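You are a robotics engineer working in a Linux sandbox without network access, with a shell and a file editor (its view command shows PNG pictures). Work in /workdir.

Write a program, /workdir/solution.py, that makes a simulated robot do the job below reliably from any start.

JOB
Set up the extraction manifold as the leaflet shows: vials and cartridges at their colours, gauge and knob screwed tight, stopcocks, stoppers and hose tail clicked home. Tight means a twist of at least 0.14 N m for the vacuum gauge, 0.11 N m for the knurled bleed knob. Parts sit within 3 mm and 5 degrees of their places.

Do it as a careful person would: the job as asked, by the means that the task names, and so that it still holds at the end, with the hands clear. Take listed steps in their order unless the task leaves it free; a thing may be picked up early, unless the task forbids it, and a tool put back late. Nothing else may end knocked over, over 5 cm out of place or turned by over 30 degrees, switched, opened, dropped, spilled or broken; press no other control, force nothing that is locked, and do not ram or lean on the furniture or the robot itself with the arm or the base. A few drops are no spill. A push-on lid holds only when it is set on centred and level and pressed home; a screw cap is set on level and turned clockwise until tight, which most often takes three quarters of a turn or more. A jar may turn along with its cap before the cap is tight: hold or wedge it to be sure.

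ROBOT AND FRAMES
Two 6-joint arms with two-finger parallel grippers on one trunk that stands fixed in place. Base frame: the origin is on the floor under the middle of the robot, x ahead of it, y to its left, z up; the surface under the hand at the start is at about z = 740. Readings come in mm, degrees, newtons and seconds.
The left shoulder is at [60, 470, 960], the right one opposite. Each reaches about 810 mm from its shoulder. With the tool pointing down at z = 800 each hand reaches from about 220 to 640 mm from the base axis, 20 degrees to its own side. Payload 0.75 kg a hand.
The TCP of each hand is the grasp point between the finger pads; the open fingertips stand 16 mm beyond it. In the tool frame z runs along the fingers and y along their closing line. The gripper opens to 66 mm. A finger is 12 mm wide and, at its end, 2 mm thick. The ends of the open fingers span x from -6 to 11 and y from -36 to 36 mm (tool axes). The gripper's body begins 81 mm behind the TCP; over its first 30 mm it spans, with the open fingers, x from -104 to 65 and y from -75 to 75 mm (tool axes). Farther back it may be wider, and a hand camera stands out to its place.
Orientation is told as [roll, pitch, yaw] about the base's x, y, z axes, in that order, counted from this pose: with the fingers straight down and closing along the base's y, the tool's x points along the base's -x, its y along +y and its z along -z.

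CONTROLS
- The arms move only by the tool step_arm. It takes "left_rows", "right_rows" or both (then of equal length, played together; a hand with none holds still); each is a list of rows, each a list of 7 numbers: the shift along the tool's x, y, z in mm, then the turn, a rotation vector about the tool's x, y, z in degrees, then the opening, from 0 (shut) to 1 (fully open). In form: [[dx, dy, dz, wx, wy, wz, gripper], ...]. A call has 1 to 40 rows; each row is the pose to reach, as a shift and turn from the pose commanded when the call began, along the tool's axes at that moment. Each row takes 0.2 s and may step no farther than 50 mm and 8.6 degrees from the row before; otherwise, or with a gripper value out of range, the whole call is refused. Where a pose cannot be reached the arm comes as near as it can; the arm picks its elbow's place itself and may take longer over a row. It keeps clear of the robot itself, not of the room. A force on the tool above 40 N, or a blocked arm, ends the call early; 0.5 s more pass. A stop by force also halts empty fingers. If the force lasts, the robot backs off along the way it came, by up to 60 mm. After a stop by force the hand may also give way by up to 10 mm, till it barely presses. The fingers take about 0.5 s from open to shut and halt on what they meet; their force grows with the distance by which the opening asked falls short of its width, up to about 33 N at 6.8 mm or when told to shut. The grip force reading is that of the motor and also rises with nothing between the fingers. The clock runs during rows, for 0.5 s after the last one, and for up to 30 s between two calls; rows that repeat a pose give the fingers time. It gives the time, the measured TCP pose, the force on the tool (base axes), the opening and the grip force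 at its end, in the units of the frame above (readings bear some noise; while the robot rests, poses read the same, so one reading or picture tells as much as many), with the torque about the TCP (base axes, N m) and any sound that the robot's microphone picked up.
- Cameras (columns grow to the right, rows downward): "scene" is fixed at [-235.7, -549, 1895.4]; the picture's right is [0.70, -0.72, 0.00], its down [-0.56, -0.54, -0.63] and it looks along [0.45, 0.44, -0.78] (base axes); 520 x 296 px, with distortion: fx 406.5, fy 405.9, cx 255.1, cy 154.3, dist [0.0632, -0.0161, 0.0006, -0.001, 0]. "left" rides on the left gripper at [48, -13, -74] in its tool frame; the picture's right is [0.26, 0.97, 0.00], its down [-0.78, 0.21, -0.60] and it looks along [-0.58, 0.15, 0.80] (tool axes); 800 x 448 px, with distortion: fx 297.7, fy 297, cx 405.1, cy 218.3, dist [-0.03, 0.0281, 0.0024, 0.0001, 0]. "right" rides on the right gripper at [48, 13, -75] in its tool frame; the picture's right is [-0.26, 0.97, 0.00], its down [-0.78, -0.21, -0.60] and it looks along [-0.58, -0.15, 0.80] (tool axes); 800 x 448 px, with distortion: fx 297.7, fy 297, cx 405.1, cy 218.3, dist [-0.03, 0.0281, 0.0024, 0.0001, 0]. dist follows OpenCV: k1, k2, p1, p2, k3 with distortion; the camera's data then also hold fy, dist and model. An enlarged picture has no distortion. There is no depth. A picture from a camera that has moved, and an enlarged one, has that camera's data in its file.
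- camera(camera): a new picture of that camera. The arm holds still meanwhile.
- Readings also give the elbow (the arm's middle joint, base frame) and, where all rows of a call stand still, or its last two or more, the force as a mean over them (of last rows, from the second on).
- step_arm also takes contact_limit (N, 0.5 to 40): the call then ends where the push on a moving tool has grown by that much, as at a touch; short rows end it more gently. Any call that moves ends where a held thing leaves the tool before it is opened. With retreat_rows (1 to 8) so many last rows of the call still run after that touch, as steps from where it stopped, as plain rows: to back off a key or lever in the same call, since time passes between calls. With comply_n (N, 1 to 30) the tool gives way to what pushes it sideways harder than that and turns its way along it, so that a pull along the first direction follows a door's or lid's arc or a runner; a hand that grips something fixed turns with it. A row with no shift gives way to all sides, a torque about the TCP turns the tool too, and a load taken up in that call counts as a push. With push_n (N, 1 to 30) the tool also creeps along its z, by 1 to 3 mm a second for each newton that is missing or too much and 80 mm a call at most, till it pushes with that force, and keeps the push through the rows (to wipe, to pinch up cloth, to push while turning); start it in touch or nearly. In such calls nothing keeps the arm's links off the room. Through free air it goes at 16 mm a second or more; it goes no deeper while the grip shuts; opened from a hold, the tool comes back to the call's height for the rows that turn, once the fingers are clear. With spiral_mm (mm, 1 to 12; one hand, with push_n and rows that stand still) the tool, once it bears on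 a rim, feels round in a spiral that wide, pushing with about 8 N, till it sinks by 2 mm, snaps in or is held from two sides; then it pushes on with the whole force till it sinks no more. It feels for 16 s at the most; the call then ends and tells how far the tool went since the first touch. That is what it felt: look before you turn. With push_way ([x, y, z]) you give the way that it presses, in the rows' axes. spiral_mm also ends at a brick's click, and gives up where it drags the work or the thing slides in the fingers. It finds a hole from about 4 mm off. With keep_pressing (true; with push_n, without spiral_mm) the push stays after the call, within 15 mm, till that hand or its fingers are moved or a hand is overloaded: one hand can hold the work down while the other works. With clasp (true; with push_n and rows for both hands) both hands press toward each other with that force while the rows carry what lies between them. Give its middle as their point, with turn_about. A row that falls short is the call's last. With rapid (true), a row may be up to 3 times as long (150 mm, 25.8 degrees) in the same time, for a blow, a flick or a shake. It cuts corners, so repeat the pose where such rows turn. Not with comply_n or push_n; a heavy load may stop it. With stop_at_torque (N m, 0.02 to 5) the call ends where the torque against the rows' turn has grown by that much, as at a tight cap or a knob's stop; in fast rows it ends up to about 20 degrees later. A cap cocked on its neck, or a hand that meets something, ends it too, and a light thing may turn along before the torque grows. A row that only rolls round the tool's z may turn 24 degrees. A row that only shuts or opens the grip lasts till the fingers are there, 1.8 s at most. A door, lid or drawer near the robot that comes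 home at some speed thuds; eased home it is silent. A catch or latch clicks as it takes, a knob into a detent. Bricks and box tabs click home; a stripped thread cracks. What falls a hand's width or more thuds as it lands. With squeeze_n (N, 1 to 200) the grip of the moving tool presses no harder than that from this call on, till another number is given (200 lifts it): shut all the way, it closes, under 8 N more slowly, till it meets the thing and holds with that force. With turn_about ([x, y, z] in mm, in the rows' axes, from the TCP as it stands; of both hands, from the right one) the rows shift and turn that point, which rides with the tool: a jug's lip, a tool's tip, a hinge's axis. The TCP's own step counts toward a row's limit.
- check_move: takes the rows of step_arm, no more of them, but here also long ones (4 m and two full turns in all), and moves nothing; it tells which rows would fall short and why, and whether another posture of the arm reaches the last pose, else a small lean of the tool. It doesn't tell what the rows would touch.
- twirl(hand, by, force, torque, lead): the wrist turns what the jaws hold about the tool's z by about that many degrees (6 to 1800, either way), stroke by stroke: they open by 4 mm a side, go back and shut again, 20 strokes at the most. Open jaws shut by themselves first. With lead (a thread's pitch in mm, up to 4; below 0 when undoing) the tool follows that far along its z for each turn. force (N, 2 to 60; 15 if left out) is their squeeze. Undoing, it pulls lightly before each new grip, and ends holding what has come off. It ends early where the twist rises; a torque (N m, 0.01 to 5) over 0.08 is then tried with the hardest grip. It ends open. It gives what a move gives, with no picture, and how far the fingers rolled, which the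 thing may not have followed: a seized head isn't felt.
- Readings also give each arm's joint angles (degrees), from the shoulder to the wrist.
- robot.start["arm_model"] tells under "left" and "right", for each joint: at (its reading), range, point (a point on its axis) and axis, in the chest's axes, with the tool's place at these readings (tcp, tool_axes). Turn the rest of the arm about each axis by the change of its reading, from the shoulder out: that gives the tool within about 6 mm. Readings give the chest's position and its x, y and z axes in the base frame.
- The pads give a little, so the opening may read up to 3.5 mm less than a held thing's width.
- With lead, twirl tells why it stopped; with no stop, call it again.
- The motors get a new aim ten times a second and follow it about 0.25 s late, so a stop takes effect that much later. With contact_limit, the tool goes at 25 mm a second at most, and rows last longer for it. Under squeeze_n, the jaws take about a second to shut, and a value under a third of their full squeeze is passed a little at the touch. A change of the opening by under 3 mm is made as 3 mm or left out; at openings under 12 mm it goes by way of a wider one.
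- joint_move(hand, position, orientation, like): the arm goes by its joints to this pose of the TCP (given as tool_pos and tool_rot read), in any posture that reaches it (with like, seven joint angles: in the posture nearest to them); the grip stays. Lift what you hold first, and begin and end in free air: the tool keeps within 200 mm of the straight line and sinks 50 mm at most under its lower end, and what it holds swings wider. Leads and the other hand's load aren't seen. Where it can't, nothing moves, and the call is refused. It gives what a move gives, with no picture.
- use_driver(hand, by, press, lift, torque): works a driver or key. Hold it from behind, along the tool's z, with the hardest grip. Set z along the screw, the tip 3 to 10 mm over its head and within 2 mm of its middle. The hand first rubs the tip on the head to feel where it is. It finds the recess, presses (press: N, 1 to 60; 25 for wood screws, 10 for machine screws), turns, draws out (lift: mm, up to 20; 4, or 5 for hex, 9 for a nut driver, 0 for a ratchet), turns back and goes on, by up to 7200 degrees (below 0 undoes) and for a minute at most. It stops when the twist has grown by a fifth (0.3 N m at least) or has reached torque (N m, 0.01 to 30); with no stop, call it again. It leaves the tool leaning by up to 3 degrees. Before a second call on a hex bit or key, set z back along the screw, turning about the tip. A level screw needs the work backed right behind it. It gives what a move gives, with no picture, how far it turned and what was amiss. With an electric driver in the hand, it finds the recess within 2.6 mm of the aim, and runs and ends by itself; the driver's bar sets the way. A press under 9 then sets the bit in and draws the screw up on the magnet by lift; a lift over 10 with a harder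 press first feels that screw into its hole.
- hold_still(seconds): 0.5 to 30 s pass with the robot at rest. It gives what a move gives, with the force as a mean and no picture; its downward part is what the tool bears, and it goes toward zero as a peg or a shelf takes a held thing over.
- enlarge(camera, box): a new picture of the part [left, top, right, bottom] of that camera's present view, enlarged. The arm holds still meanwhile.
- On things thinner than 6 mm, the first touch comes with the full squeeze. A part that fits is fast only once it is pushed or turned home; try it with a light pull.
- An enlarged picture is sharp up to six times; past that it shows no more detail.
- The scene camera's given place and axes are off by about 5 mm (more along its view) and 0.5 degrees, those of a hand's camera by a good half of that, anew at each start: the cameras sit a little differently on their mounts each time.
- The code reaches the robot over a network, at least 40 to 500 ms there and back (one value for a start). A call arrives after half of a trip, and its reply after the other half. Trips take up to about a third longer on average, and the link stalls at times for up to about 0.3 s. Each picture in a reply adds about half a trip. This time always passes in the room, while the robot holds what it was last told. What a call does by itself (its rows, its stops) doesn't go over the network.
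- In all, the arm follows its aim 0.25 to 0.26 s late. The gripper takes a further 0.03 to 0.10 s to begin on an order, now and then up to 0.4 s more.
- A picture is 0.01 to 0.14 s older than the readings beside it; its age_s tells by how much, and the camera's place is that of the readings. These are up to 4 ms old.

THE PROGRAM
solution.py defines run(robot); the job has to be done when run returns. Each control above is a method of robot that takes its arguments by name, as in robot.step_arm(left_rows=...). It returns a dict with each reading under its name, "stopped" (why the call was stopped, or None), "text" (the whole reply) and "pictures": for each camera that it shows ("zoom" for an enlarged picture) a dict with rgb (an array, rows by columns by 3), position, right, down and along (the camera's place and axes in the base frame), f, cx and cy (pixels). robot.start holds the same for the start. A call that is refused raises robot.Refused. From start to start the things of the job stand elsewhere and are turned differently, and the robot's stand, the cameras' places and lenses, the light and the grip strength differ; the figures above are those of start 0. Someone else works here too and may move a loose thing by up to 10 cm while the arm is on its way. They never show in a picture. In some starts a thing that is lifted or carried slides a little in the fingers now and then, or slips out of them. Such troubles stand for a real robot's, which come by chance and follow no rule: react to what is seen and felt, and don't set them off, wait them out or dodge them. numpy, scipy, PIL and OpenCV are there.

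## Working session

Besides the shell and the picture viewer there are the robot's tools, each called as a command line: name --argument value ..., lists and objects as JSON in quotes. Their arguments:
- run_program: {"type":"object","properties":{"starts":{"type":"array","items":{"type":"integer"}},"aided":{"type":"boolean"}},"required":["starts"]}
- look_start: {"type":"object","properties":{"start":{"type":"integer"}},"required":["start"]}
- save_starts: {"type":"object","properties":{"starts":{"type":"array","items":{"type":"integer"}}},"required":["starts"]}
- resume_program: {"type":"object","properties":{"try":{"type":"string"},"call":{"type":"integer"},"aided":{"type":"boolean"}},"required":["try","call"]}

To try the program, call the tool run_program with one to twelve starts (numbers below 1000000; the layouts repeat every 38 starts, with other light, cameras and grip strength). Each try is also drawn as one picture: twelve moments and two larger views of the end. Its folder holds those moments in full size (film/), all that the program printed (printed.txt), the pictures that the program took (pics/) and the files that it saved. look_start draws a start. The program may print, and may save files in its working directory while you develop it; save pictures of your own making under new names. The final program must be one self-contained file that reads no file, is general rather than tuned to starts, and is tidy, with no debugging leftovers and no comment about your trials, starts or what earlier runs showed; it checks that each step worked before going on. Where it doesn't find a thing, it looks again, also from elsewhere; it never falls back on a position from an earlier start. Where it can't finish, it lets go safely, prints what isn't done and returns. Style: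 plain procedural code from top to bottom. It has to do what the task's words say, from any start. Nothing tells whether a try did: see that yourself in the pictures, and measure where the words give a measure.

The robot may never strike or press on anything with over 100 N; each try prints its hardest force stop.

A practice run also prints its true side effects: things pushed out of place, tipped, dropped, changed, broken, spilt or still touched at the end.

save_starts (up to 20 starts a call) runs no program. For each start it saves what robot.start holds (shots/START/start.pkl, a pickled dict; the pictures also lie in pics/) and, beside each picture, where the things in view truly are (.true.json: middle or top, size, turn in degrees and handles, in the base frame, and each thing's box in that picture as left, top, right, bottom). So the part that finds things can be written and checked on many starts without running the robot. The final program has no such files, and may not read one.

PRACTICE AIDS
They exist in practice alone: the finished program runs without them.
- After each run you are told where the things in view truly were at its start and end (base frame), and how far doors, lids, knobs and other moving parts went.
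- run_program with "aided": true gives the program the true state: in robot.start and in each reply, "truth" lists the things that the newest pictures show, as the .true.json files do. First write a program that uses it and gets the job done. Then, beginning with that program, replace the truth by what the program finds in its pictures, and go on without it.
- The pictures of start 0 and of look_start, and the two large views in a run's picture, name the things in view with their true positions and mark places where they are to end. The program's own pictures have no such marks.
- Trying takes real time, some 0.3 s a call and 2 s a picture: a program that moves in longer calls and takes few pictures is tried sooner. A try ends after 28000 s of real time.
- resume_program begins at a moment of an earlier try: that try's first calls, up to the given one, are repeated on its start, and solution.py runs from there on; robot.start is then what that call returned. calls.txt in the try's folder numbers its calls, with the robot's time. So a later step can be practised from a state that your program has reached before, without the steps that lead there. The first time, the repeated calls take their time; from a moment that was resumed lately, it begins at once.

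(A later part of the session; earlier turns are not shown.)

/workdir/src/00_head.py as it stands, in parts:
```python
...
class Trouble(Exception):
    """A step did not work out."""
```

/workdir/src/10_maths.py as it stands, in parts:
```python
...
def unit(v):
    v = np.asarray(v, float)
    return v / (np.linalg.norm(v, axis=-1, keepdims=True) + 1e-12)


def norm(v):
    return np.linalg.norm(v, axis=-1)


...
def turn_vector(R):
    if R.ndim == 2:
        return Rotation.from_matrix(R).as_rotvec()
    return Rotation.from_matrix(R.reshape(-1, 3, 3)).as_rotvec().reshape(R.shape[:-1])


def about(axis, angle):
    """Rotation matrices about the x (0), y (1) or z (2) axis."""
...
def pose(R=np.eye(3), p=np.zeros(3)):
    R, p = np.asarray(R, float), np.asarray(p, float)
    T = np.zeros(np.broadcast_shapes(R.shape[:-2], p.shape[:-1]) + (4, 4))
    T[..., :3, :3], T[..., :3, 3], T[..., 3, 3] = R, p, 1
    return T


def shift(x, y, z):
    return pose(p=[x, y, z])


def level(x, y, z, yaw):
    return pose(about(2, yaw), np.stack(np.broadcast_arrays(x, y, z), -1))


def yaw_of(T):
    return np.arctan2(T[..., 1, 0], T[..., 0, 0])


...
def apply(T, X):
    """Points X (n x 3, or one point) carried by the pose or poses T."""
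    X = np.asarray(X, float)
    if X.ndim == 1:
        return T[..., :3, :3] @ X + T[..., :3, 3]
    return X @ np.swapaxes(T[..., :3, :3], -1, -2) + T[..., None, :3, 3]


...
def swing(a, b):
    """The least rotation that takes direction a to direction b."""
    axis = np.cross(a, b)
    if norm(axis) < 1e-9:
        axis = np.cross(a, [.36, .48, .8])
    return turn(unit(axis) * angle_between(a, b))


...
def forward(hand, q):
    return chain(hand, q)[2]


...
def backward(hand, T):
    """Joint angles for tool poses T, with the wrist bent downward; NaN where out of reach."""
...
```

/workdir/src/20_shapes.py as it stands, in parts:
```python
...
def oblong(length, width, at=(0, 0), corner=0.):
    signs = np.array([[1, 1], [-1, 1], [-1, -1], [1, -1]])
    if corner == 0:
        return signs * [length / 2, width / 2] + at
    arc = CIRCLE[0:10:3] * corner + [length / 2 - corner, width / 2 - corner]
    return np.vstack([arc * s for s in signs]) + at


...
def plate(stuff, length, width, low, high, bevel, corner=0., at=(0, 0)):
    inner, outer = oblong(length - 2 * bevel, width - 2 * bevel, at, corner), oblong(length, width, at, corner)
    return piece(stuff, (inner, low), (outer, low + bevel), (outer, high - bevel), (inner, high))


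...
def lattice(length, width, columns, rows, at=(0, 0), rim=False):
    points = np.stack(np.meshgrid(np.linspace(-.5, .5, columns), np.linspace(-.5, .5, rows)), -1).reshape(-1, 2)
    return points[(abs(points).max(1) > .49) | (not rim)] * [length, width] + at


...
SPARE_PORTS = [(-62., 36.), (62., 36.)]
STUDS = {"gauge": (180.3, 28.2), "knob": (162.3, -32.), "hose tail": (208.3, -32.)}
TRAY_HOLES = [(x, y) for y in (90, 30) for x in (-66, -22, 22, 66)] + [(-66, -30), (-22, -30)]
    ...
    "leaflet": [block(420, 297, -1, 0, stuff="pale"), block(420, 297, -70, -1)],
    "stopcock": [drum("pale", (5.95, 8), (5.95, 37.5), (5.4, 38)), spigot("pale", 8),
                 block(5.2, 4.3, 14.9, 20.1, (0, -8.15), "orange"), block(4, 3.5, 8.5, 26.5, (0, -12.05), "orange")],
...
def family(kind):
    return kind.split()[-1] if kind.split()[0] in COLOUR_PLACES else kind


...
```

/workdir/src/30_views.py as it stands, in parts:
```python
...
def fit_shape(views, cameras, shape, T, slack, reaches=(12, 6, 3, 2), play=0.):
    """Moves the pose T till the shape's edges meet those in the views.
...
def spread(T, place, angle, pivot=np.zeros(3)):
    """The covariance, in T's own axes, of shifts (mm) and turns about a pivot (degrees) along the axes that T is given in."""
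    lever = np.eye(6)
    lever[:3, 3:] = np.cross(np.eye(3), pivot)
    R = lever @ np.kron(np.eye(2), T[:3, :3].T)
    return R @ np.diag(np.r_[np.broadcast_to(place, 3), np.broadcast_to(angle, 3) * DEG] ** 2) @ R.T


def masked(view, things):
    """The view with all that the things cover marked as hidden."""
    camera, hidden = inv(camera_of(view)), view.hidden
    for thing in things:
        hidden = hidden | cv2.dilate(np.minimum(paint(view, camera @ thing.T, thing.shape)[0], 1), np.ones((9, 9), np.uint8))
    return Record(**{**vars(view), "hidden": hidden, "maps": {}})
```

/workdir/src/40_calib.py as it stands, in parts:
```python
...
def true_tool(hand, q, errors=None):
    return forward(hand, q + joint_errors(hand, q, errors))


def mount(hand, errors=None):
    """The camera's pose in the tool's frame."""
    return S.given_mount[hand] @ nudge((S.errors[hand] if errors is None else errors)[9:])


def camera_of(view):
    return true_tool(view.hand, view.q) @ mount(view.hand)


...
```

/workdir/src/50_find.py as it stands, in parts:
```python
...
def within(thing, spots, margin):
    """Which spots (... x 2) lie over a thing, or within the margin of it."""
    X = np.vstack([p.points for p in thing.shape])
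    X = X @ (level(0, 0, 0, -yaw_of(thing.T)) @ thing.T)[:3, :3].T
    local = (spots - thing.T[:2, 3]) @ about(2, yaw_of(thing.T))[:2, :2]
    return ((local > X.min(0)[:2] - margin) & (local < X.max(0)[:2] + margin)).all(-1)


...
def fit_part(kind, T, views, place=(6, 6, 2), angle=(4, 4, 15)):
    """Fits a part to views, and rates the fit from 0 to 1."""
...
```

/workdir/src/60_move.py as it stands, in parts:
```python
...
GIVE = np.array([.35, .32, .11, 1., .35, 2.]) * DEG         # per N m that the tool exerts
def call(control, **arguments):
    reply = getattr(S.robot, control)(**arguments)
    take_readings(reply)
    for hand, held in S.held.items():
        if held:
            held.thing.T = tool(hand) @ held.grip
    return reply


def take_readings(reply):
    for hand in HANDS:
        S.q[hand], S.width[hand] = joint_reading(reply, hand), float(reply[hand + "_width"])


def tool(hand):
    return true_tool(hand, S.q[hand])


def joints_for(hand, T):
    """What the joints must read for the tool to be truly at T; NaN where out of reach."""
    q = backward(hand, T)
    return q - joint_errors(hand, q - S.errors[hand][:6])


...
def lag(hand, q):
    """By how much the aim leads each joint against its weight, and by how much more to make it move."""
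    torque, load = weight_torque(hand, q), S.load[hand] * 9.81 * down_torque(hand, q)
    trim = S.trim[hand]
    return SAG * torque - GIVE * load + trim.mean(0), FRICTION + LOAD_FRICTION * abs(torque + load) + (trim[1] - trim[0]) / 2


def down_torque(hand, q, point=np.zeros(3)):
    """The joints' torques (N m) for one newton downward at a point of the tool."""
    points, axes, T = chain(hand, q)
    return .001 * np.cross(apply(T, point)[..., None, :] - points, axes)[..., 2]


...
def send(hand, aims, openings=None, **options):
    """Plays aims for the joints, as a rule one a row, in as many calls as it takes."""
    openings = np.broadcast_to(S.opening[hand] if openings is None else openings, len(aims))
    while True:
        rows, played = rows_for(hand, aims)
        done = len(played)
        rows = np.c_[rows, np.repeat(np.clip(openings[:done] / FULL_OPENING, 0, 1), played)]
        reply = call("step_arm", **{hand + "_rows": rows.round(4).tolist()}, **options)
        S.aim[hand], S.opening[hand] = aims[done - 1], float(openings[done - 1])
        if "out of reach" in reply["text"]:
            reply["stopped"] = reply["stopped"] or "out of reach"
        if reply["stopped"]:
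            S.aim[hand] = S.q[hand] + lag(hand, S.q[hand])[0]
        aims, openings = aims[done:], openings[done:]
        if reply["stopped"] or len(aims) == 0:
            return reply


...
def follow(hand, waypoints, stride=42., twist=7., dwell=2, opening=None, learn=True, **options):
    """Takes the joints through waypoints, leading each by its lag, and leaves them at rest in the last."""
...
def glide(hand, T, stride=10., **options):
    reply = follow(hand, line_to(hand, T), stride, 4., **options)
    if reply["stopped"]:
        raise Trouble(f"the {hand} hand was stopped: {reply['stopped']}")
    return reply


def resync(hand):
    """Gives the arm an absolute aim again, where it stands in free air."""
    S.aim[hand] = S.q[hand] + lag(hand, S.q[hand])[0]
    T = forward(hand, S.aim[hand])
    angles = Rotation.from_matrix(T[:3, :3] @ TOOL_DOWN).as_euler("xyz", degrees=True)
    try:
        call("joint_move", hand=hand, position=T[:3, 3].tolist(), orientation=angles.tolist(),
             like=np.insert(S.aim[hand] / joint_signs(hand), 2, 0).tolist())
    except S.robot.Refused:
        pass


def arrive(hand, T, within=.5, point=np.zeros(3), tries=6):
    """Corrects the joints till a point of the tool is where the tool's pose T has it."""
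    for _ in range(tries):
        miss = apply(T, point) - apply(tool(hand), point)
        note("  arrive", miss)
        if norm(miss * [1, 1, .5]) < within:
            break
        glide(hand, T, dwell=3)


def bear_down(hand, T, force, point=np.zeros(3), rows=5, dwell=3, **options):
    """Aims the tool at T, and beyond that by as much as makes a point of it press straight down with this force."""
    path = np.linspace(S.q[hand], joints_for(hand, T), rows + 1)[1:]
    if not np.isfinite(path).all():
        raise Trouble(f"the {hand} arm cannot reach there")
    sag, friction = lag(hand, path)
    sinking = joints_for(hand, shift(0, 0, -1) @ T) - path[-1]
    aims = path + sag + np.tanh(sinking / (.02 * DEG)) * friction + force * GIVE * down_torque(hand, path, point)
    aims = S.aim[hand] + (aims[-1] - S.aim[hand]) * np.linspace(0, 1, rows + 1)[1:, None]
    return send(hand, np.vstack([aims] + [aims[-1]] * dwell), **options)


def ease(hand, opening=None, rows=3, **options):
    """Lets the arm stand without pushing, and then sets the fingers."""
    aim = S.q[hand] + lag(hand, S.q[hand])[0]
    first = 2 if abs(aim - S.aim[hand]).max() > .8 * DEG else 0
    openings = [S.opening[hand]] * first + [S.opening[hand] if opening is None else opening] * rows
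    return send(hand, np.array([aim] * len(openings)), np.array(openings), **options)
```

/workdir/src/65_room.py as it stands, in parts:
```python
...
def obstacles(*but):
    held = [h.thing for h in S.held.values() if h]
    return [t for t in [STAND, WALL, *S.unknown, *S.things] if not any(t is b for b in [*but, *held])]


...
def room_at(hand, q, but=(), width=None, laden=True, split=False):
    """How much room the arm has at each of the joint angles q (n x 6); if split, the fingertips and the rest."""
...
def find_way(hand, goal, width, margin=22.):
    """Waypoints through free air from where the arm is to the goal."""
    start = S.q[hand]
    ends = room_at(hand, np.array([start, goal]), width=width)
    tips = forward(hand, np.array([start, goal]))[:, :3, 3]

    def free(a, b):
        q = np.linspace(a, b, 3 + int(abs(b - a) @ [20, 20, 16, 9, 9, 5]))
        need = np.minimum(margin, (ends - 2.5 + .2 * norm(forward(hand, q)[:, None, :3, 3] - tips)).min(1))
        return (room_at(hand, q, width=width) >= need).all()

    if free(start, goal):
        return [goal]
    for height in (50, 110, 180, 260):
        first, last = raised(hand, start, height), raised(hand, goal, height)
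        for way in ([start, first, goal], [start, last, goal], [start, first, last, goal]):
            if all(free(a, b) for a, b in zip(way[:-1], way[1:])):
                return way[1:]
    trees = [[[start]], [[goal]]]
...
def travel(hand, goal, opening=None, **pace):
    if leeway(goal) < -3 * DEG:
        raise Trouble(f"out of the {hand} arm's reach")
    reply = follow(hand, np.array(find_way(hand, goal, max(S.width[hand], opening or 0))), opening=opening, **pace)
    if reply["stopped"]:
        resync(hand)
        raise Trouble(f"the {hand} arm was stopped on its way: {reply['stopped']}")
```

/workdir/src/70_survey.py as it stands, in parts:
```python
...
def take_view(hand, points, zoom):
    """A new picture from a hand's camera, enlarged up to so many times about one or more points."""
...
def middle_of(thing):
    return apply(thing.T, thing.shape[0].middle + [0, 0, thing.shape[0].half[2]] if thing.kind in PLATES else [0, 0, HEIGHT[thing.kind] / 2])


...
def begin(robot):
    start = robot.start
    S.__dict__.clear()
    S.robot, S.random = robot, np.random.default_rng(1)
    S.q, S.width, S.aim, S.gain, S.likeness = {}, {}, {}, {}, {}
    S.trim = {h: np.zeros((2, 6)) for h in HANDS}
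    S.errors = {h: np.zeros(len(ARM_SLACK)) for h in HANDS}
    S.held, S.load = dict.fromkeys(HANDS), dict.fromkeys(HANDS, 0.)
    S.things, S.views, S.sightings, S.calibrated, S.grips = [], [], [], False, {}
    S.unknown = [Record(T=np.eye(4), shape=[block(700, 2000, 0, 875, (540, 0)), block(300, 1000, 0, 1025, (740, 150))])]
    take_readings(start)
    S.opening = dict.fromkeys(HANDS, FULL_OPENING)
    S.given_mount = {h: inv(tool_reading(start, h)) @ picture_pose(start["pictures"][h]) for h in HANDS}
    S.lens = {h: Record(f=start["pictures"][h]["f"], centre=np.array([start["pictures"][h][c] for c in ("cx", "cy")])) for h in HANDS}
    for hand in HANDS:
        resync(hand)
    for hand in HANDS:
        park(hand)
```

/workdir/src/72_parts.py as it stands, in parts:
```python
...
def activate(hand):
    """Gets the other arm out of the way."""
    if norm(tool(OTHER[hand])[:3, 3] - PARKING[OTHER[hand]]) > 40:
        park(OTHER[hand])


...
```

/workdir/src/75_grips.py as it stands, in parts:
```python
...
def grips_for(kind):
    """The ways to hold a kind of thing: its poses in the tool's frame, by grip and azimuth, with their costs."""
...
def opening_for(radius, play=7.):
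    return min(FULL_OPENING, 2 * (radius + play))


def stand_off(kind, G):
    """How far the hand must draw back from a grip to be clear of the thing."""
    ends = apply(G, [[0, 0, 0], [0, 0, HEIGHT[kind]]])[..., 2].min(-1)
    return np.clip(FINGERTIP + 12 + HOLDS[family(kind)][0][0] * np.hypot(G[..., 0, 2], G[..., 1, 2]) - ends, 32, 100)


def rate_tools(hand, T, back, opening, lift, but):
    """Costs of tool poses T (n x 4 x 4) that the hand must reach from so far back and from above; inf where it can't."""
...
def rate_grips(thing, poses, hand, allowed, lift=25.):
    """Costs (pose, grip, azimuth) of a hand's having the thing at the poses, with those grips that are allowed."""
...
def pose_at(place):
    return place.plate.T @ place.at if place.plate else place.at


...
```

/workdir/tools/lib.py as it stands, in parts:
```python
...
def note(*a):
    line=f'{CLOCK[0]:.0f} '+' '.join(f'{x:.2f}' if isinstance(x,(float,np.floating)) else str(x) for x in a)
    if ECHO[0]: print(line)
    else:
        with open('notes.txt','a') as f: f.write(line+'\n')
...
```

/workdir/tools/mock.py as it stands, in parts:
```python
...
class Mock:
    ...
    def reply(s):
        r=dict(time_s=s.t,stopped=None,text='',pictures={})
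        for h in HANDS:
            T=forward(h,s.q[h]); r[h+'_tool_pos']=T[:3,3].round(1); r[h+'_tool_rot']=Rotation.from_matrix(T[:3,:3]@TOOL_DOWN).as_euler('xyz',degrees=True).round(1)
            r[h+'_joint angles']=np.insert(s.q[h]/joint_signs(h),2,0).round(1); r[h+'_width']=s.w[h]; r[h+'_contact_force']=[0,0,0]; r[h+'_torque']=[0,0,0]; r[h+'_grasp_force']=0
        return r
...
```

View /workdir/v/m.png

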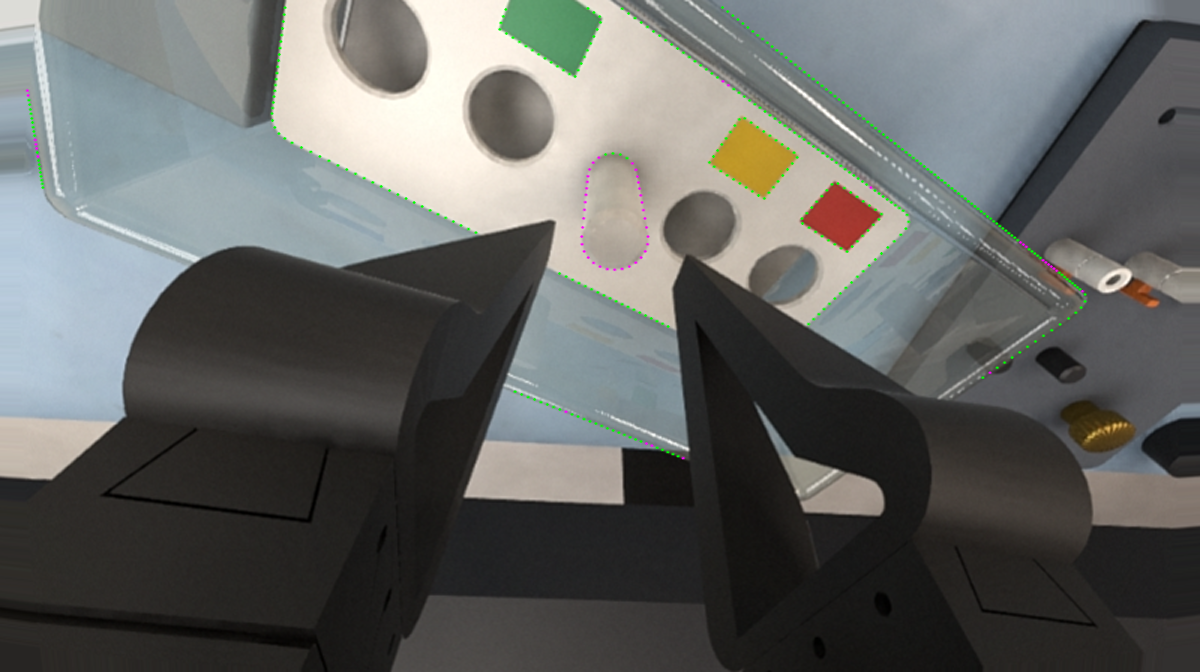

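```bash
cd /workdir && python - <<'E'
import re
p='src/60_move.py'; s=open(p).read()
s=s.replace('''    take_readings(reply)
    for hand, held''','''    take_readings(reply)
    S.heard += "".join(line for line in reply["text"].splitlines() if line.startswith("heard"))
    for hand, held''')
s=s.replace('''def arrive(hand, T, within=.5, point=np.zeros(3), tries=6):
    """Corrects the joints till a point of the tool is where the tool's pose T has it."""
    for _ in range(tries):
        miss = apply(T, point) - apply(tool(hand), point)
        note("  arrive", miss)
        if norm(miss * [1, 1, .5]) < within:
            break
        glide(hand, T, dwell=3)
''','''def arrive(hand, T, points, near_enough):
    """Goes to T, and corrects the joints till some points of the tool are where they should be."""
    for attempt in range(4):
        glide(hand, T, dwell=3)
        miss = apply(T, points) - apply(tool(hand), points)
        note("  arrive", miss[norm(miss * [1, 1, .4]).argmax()])
        if norm(miss * [1, 1, .4]).max() < near_enough * (1 + .25 * attempt):
            break
''')
s=s.replace('''def bear_down(hand, T, force, point=np.zeros(3), rows=5, dwell=3, **options):
    """Aims the tool at T, and beyond that by as much as makes a point of it press straight down with this force."""
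    path = np.linspace(S.q[hand], joints_for(hand, T), rows + 1)[1:]
    if not np.isfinite(path).all():
        raise Trouble(f"the {hand} arm cannot reach there")
    sag, friction = lag(hand, path)
    sinking = joints_for(hand, shift(0, 0, -1) @ T) - path[-1]
    aims = path + sag + np.tanh(sinking / (.02 * DEG)) * friction + force * GIVE * down_torque(hand, path, point)
    aims = S.aim[hand] + (aims[-1] - S.aim[hand]) * np.linspace(0, 1, rows + 1)[1:, None]
    return send(hand, np.vstack([aims] + [aims[-1]] * dwell), **options)
''','''def bear_down(hand, T, force, point):
    """Aims the tool at T, and beyond that by as much as makes a point of it press straight down with this force."""
    q, lower = joints_for(hand, np.array([T, shift(0, 0, -1) @ T]))
    if not np.isfinite(q + lower).all():
        raise Trouble(f"the {hand} arm cannot reach there")
    sag, friction = lag(hand, q)
    aim = q + sag + np.tanh((lower - q) / (.02 * DEG)) * friction + force * GIVE * down_torque(hand, q, point)
    return send(hand, np.array([(S.aim[hand] + aim) / 2, aim, aim, aim]))
''')
s=s.replace('''def ease(hand, opening=None, rows=3, **options):
    """Lets the arm stand without pushing, and then sets the fingers."""
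    aim = S.q[hand] + lag(hand, S.q[hand])[0]
    first = 2 if abs(aim - S.aim[hand]).max() > .8 * DEG else 0
    openings = [S.opening[hand]] * first + [S.opening[hand] if opening is None else opening] * rows
    return send(hand, np.array([aim] * len(openings)), np.array(openings), **options)
''','''def ease(hand):
    """Lets the arm stand without pushing."""
    return send(hand, [S.q[hand] + lag(hand, S.q[hand])[0]] * 2)


def set_fingers(hand, opening, **options):
    return send(hand, [S.aim[hand]], opening, **options)
''')
s=s.replace('''            S.aim[hand] = S.q[hand] + lag(hand, S.q[hand])[0]
        aims, openings''','''            S.aim[hand], S.adrift[hand] = S.q[hand] + lag(hand, S.q[hand])[0], True
        aims, openings''')
s=s.replace('''    """Gives the arm an absolute aim again, where it stands in free air."""
    S.aim[hand] = S.q[hand] + lag(hand, S.q[hand])[0]
''','''    """After a stop, gives the arm an absolute aim again, where it stands in free air."""
    if not S.adrift[hand]:
        return
    S.aim[hand], S.adrift[hand] = S.q[hand] + lag(hand, S.q[hand])[0], False
''')
open(p,'w').write(s)
p='src/65_room.py'; s=open(p).read()
s=s.replace('''    reply = follow(hand, np.array(find_way''','''    resync(hand)
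    reply = follow(hand, np.array(find_way''').replace('''        resync(hand)
        raise Trouble(f"the {hand} arm was''','''        raise Trouble(f"the {hand} arm was''')
s=s.replace('''    tips = forward(hand, np.array([start, goal]))[:, :3, 3]

    def free(a, b):
        q = np.linspace(a, b, 3 + int(abs(b - a) @ [20, 20, 16, 9, 9, 5]))
        need = np.minimum(margin, (ends - 2.5 + .2 * norm(forward(hand, q)[:, None, :3, 3] - tips)).min(1))
        return (room_at(hand, q, width=width) >= need).all()
''','''    tips = true_tool(hand, np.array([start, goal]))[:, :3, 3]
    cruising = TABLE + 130 + (HEIGHT[S.held[hand].thing.kind] * .7 if S.held[hand] else 0)

    def free(a, b):
        q = np.linspace(a, b, 3 + int(abs(b - a) @ [20, 20, 16, 9, 9, 5]))
        path = true_tool(hand, q)[:, None, :3, 3]
        if (path[:, 0, 2] < np.minimum(cruising, (tips[:, 2] - 20 + norm((path - tips)[..., :2])).min(1))).any():
            return False
        return (room_at(hand, q, width=width) >= np.minimum(margin, (ends - 2.5 + .2 * norm(path - tips)).min(1))).all()
''')
open(p,'w').write(s)
p='src/70_survey.py'; s=open(p).read()
s=s.replace('''    S.things, S.views, S.sightings''','''    S.adrift, S.heard = dict.fromkeys(HANDS, True), ""
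    S.things, S.views, S.sightings''')
open(p,'w').write(s)
E
cat > src/80_handle.py <<'E'


# ------------------------------------------------------------------ taking and putting

WEIGHT = {"carrier": .15, "cover": .25, "gauge": .1, "vial": .03}
SNAPPING, SCREWED = ("hose tail", "stopper", "stopcock"), ("knob", "gauge")
ASIDES = lattice(10, 10, 21, 21)


def outline(thing):
    return apply(thing.T, np.vstack([p.points[::3] for p in thing.shape]))


def move_plate(plate, T):
    """Gives a plate a new pose, along with all that rides on it."""
    change = T @ inv(plate.T)
    for thing in [plate] + [t for t in obstacles(*S.unknown, plate) if t.T[2, 3] > plate.T[2, 3] + 2 and within(plate, t.T[:2, 3], 0)]:
        thing.T = change @ thing.T


def things_before(view, thing):
    """The things that may hide a thing in a view."""
    eye = camera_of(view)[:3, 3]
    if thing.kind in PLATES:
        return [t for t in S.things if t.kind in RESTS or t.kind == "cover" and t.T[2, 3] > thing.T[2, 3] + 50]
    return [t for t in S.things if t.kind in RESTS and t is not thing and norm(middle_of(t) - eye) < norm(middle_of(thing) - eye)]


def refit_plate(view, plate):
    """Corrects a plate's pose from one view; tells whether it is there."""
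    view, camera = masked(view, things_before(view, plate)), camera_of(view)
    start = level(*plate.T[:2, 3], plate.stay.height, yaw_of(plate.T))
    first = np.clip(4 * view.f / norm(middle_of(plate) - camera[:3, 3]), 6, 40)
    fit = fit_shape([view], [camera], plate.shape, start, spread(start, [3, 3, 1.2], [.3, .3, 1.5]), np.geomspace(first, 2, 5))
    note("  plate", plate.kind, fit.share, fit.counts[0], gap(plate.T, fit.T) * [1, 1, 1, 57, 57, 57],
         "sd", np.sqrt(np.diag(np.linalg.inv(fit.firmness + 1e-3 * np.eye(6))))[[0, 1, 2, 5]] * [1, 1, 1, 57])
    there = fit.share > .55 and fit.counts[0] > 40
    if there:
        move_plate(plate, fit.T)
    return there


def refit(hand, thing):
    """Looks at a thing from where the hand stands and corrects its pose; tells whether it is there."""
    view = take_view(hand, outline(thing), 3.2)
    if thing.kind in PLATES:
        return refit_plate(view, thing)
    fit = fit_part(thing.kind, thing.T, [masked(view, things_before(view, thing))], (5, 5, 1.2), (2, 2, 8))
    note("  refit", thing.kind, fit.rating, fit.share, fit.counts[0], fit.T[:3, 3] - thing.T[:3, 3], gap(thing.T, fit.T)[3:] / DEG, fit.T[2, :3])
    if fit.rating > .45:
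        thing.T = fit.T
    return fit.rating > .45


def check_grip(hand):
    """Looks how the held thing sits in the fingers; tells whether it was seen."""
    held = S.held[hand]
    view = take_view(hand, outline(held.thing), 4)
    fits = []
    for slide, lean in ((2, 0), (6, 0), (5, 14), (5, -14), (5, 30), (5, -30)):
        start = shift(PAD_MIDDLE, 0, 10) @ pose(about(1, lean * DEG)) @ shift(-PAD_MIDDLE, 0, -10) @ held.grip
        slack = spread(start, [slide, .3, slide], [.7, 1.5 * slide, .7], apply(inv(start), [PAD_MIDDLE, 0, 10]))
        slack[5, 5] += (4 * DEG) ** 2
        fits.append(fit_shape([view], [mount(hand)], held.thing.shape, start, slack, np.geomspace(min(slide * view.f / 48, 60), 2, 6)))
        if fits[-1].share > .72:
            break
    fit = max(fits, key=lambda f: f.share + .06 * (f is fits[0]))
    note("  grip", held.thing.kind, len(fits), fit.share, fit.counts[0], fit.T[:3, 3] - held.grip[:3, 3], turn_vector(fit.T[:3, :3] @ held.grip[:3, :3].T) / DEG)
    if fit.share > .48:
        held.grip, held.thing.T = fit.T, tool(hand) @ fit.T
    return fit.share > .48


def centred(G):
    """The pose that a round thing takes in the tool's frame when the fingers close on it."""
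    axis, nearest = G[:3, 2], G[:3, 3] + G[:3, 2] * dot(G[:3, 2], [PAD_MIDDLE, 0, 10] - G[:3, 3])
    return shift(*nearest * [1, 0, 1]) @ pose(swing(axis, axis * [1, 0, 1])) @ shift(*-nearest) @ G


def gripping(hand, radius):
    return abs(S.width[hand] + 1.3 - 2 * radius) < 3.6


def reach_for(thing, move):
    """Brings the open fingers round a thing, after a last look at it."""
    hand, back, believed = move.hand, stand_off(thing.kind, move.G), thing.T
    activate(hand)
    travel(hand, joints_for(hand, thing.T @ inv(move.G) @ shift(0, 0, -back)), opening_for(move.radius))
    if not refit(hand, thing):
        raise Trouble(f"the {thing.kind} is not where it was")
    T = thing.T @ inv(move.G)
    if norm(gap(believed @ inv(move.G), T)[:3]) > 4:
        if not np.isfinite(rate_tools(hand, T[None], back, opening_for(move.radius), 25, [thing])[0]):
            raise Trouble(f"the {thing.kind} needs another grip")
    glide(hand, T @ shift(0, 0, 8 - back))
    arrive(hand, T, EZ[None] * 10, .9)


def take(thing, move):
    """Grips a thing and lifts it."""
    hand = move.hand
    thing.tried.append((hand, move.G))
    reach_for(thing, move)
    grip = centred(inv(tool(hand)) @ thing.T)
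    reply = set_fingers(hand, 0, squeeze_n=200)
    note("  closed", S.width[hand], "of", 2 * move.radius, reply[hand + "_grasp_force"])
    if not gripping(hand, move.radius):
        raise Trouble(f"the fingers missed the {thing.kind}")
    S.held[hand] = Record(thing=thing, grip=grip, planned=move.G, radius=move.radius)
    S.load[hand] = WEIGHT.get(family(thing.kind), 0.)
    glide(hand, shift(0, 0, 25) @ tool(hand), 7)
    if not gripping(hand, move.radius):
        raise Trouble(f"the {thing.kind} slipped out")
    check_grip(hand)


def let_go(hand):
    """Opens the fingers and draws the hand back."""
    held = S.held[hand]
    ease(hand)
    S.held[hand], S.load[hand] = None, 0.
    set_fingers(hand, opening_for(held.radius))
    resync(hand)
    glide(hand, tool(hand) @ shift(0, 0, -stand_off(held.thing.kind, held.grip)))


def rate_turns(hand, place):
    """The turns about its own axis with which the held thing can be brought to a place, and their costs."""
    held = S.held[hand]
    turns = AZIMUTHS[:1] if held.thing.kind in KEYED else AZIMUTHS
    for grip in (held.grip, held.planned):
        cost = rate_tools(hand, pose_at(place) @ turns @ inv(grip), stand_off(held.thing.kind, grip),
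                          opening_for(held.radius), place.lift, [held.thing])
        off = gap(inv(held.grip), inv(held.planned))
        if np.isfinite(cost).any() or norm(off[:3]) > 5 or norm(off[3:]) > 10 * DEG:
            break
    return turns, cost


def look_over(hand, place):
    """Looks at the held thing and at the plate below it from one spot, so that the camera's errors cancel."""
    held = S.held[hand]
    if not check_grip(hand) and not gripping(hand, held.radius):
        raise Trouble(f"the {held.thing.kind} slipped out")
    if place.plate and held.thing.kind in RESTS:
        mouth = pose_at(place)[:3, 3] + EZ * place.sunk
        if not any(refit_plate(take_view(hand, mouth, zoom), place.plate) for zoom in (1.5, 1)):
            raise Trouble(f"the {place.plate.kind} is not where it was")


def next_aside(hand, misses):
    """The likeliest offset of a hole from where it was seen, given the offsets at which it was missed."""
    held = S.held[hand]
    sight = unit(held.thing.T[:3, 3] - (tool(hand) @ mount(hand))[:3, 3])[:2]
    likely = np.exp(-.5 * dot(ASIDES @ np.linalg.inv(np.eye(2) * 1.3 + 4 * np.outer(sight, sight)), ASIDES))
    for miss in misses:
        likely *= 1 - .93 * np.exp(-(norm(ASIDES - miss) / 1.3) ** 4)
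    return ASIDES[(likely @ (norm(ASIDES - ASIDES[:, None]) < 1.1)).argmax()]


def sink(hand, seat, lowest):
    """Lowers the held thing to so far above its seat, bearing down where it sticks; gives the height that it reaches."""
    held, force = S.held[hand], 0
    height = held.thing.T[2, 3] - seat[2, 3]
    while height > lowest + .8 and force < 12:
        before, reach = height, .5 if force else min(7, height - lowest + .5)
        reply = bear_down(hand, shift(0, 0, height - reach) @ seat @ inv(held.grip), force, held.grip[:3, 3])
        height = held.thing.T[2, 3] - seat[2, 3]
        note("  sink", force, held.thing.T[:3, 3] - seat[:3, 3], reply[hand + "_contact_force"], S.width[hand])
        if reply["stopped"]:
            break
        force = 0 if before - height > (2 if force else reach * .6) else force + 5
    return height


def press(hand, point, forces):
    """Presses down harder and harder till a snap is heard; tells whether it was."""
    T = tool(hand)
    for force in forces:
        if "snap" in S.heard:
            break
        reply = bear_down(hand, T, force, point)
        note("  press", force, apply(tool(hand), point) - apply(T, point), reply[hand + "_contact_force"], S.width[hand])
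        if reply["stopped"]:
            break
    return "snap" in S.heard


def put(hand, place, snap=False):
    """Brings the held thing over a place and lowers it in, feeling for the hole where it misses."""
    held, kind = S.held[hand], S.held[hand].thing.kind
    turns, cost = rate_turns(hand, place)
    note("  turn", cost.min())
    if not np.isfinite(cost).any():
        raise Trouble(f"the {kind} sits badly in the fingers")
    feet = np.c_[oblong(210, 80), np.zeros(4)] if kind in PLATES else np.zeros((1, 3))
    misses, presses, aside = [], 0, np.zeros(2)

    def seat(height=0.):
        return shift(*aside, height) @ pose_at(place) @ turns[cost.argmin()]

    travel(hand, joints_for(hand, seat(place.lift) @ inv(held.grip)))
    for attempt in range(10):
        if attempt % 3 == 0 or presses or kind in PLATES:
            if held.thing.T[2, 3] > seat(place.sunk + 26)[2, 3] or attempt:
                glide(hand, seat(place.sunk + 12) @ inv(held.grip), 16)
            resync(hand)
            look_over(hand, place)
        aside = next_aside(hand, misses) * (1.5 if kind in PLATES else 1)
        glide(hand, seat(place.sunk + 8) @ inv(held.grip))
        arrive(hand, seat(place.sunk + 3.5) @ inv(held.grip), apply(held.grip, feet), (1.2 if kind in PLATES else .7) if place.plate else 3)
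        landing = (held.thing.T - pose_at(place))[:2, 3]
        height, S.heard = sink(hand, seat(), max(place.sunk - 5, 0)), ""
        if place.sunk > 30 and height < place.sunk - 2.8:
            aside = np.zeros(2)
            glide(hand, seat(7) @ inv(held.grip), 9, learn=False)
            if kind == "carrier":
                check_grip(hand)
                refit_plate(take_view(hand, outline(place.plate), 1), place.plate)
                arrive(hand, seat(3.5) @ inv(held.grip), apply(held.grip, feet), 1.)
            height = 0
        if place.sunk and height < place.sunk - 2.8:
            height = sink(hand, seat(), 2 if snap else 0)
        if height < (4.5 if snap else 3.6):
            presses += 1
            if not snap or press(hand, held.grip[:3, 3], (14, 19, 23, 27)) or presses == 2:
                return
        else:
            misses.append(landing / (1.5 if kind in PLATES else 1))
        note("  missed", height, landing)
        ease(hand)
        glide(hand, shift(0, 0, seat(place.sunk + 6)[2, 3] - held.thing.T[2, 3]) @ tool(hand), 6, learn=False)
    raise Trouble(f"the {kind} does not go into its place")


def tamp(hand, thing):
    """Presses on a part's top with the shut fingertips; tells whether it snapped."""
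    tip, top = np.array([PAD_MIDDLE, 0, FINGERTIP]), apply(thing.T, EZ * HEIGHT[thing.kind])
    R = tool(hand)[:3, :3]
    T = pose(R, top - R @ tip + EZ * 5 * abs(R[2, 0]))
    glide(hand, shift(0, 0, 14) @ T @ shift(0, 0, -10))
    set_fingers(hand, 0, squeeze_n=200)
    arrive(hand, shift(0, 0, 4) @ T, tip[None], .8)
    bear_down(hand, shift(0, 0, -1) @ T, 0, tip)
    snapped = press(hand, tip, (8, 16, 22, 27, 32))
    ease(hand)
    glide(hand, shift(0, 0, 15) @ tool(hand) @ shift(0, 0, -20), learn=False)
    set_fingers(hand, 30)
    return snapped


# ------------------------------------------------------------------ screwing

THREAD_START, PITCH, TIGHT = 4.5, 2., .22
SQUEEZE = {"knob": 200, "gauge": 200}


def plan_stroke(thing):
    """The hand and grip that give a part the longest clockwise turn in comfort, and that turn in steps of 15 degrees."""
    grips = grips_for(thing.kind)
    allowed = np.isfinite(grips.cost) & (abs(grips.tilt) <= 60)[:, None] & (grips.cost < grips.cost.min() + 1.5)
    strokes = []
    for hand in HANDS:
        cost = grips.cost + rate_grips(thing, thing.T[None], hand, allowed)[0] + (grips.tilt[:, None] / 30) ** 2
        for tried, G in thing.tried:
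            cost += 2 * (tried == hand) * np.exp(-(norm(gap(G, grips.G)[..., 3:]) / .4) ** 2)
        q = np.nan_to_num(backward(hand, thing.T @ inv(grips.G)))
        onward = np.where(abs(np.roll(q, -1, 1) - q).max(-1) < 40 * DEG, np.maximum(cost, np.roll(cost, -1, 1)), np.inf)
        for steps in range(1, 11):
            total = np.max([np.roll(onward, -n, 1) for n in range(steps)], 0) + 20 / steps
            k, a = np.unravel_index(total.argmin(), total.shape)
            strokes.append(Record(cost=total[k, a], hand=hand, G=grips.G[k, a], radius=grips.radius[k], steps=steps, tilt=grips.tilt[k]))
    stroke = min(strokes, key=lambda s: s.cost)
    note("stroke", thing.kind, stroke.hand, stroke.cost, stroke.steps, stroke.tilt)
    if not np.isfinite(stroke.cost):
        raise Trouble(f"no way to turn the {thing.kind}")
    return stroke


def screw(thing):
    """Turns a part on its stud, stroke by stroke, till it has twice refused the twist that makes it tight."""
    thing.T = level(*thing.T[:3, 3], yaw_of(thing.T))
    stroke = plan_stroke(thing)
    hand, refusals, turned = stroke.hand, 0, 0.
    thing.tried.append((hand, stroke.G))
    reach_for(thing, stroke)
    start = level(*thing.T[:3, 3], yaw_of(thing.T))

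    def arc(first, last, sunk):
        angles = np.linspace(first, last, 3 + int(abs(last - first) / DEG / 6))
        return joints_for(hand, start @ level(0, 0, -sunk(angles), -angles) @ inv(stroke.G))

    def sunk(angle):
        return min(THREAD_START, PITCH * turned / (2 * np.pi)) + angle * PITCH / (2 * np.pi)

    while refusals < 2 and turned < 16 * np.pi:
        set_fingers(hand, 0, squeeze_n=SQUEEZE[thing.kind])
        if not gripping(hand, stroke.radius):
            raise Trouble(f"the fingers missed the {thing.kind}")
        reply = follow(hand, arc(0, stroke.steps * 15 * DEG, sunk), 42, 2.5 if refusals else 5, 1, learn=False, stop_at_torque=TIGHT)
        angle = (-yaw_of(inv(start) @ tool(hand) @ stroke.G) + .5) % (2 * np.pi) - .5
        note("  stroke", angle / DEG, turned / DEG, reply["stopped"], reply[hand + "_torque"], reply[hand + "_contact_force"], S.width[hand], (tool(hand) @ stroke.G)[:3, 3] - start[:3, 3])
        refusals = refusals + 1 if reply["stopped"] and (angle < 25 * DEG or not refusals) else int(bool(reply["stopped"]))
        turned += angle
        set_fingers(hand, opening_for(stroke.radius))
        resync(hand)
        probe(hand, thing)
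        if refusals < 2:
            follow(hand, arc(angle, 0, lambda a: sunk(0 * a)))
    glide(hand, tool(hand) @ shift(0, 0, -stand_off(thing.kind, stroke.G)))
    return hand
E
cat >> tools/lib.py <<'E'
def probe(*a): pass
E
python - <<'E'
import pickle
D=pickle.load(open('/workdir/runs/019_start7/log.pkl','rb'))
for l in D['log']:
    if 'heard' in l[2].get('text',''): print([k for k in l[2] if not k.startswith(('left','right'))], l[2].get('heard'))
D=pickle.load(open('/workdir/runs/018_start7/log.pkl','rb')); print([o for o in D['truth'] if 'gauge' in o['name'] or 'knob' in o['name']])
E
```

```text
['stopped', 'text', 'time_s', 'chest position', 'chest axes', 'heard'] snap
[]
```

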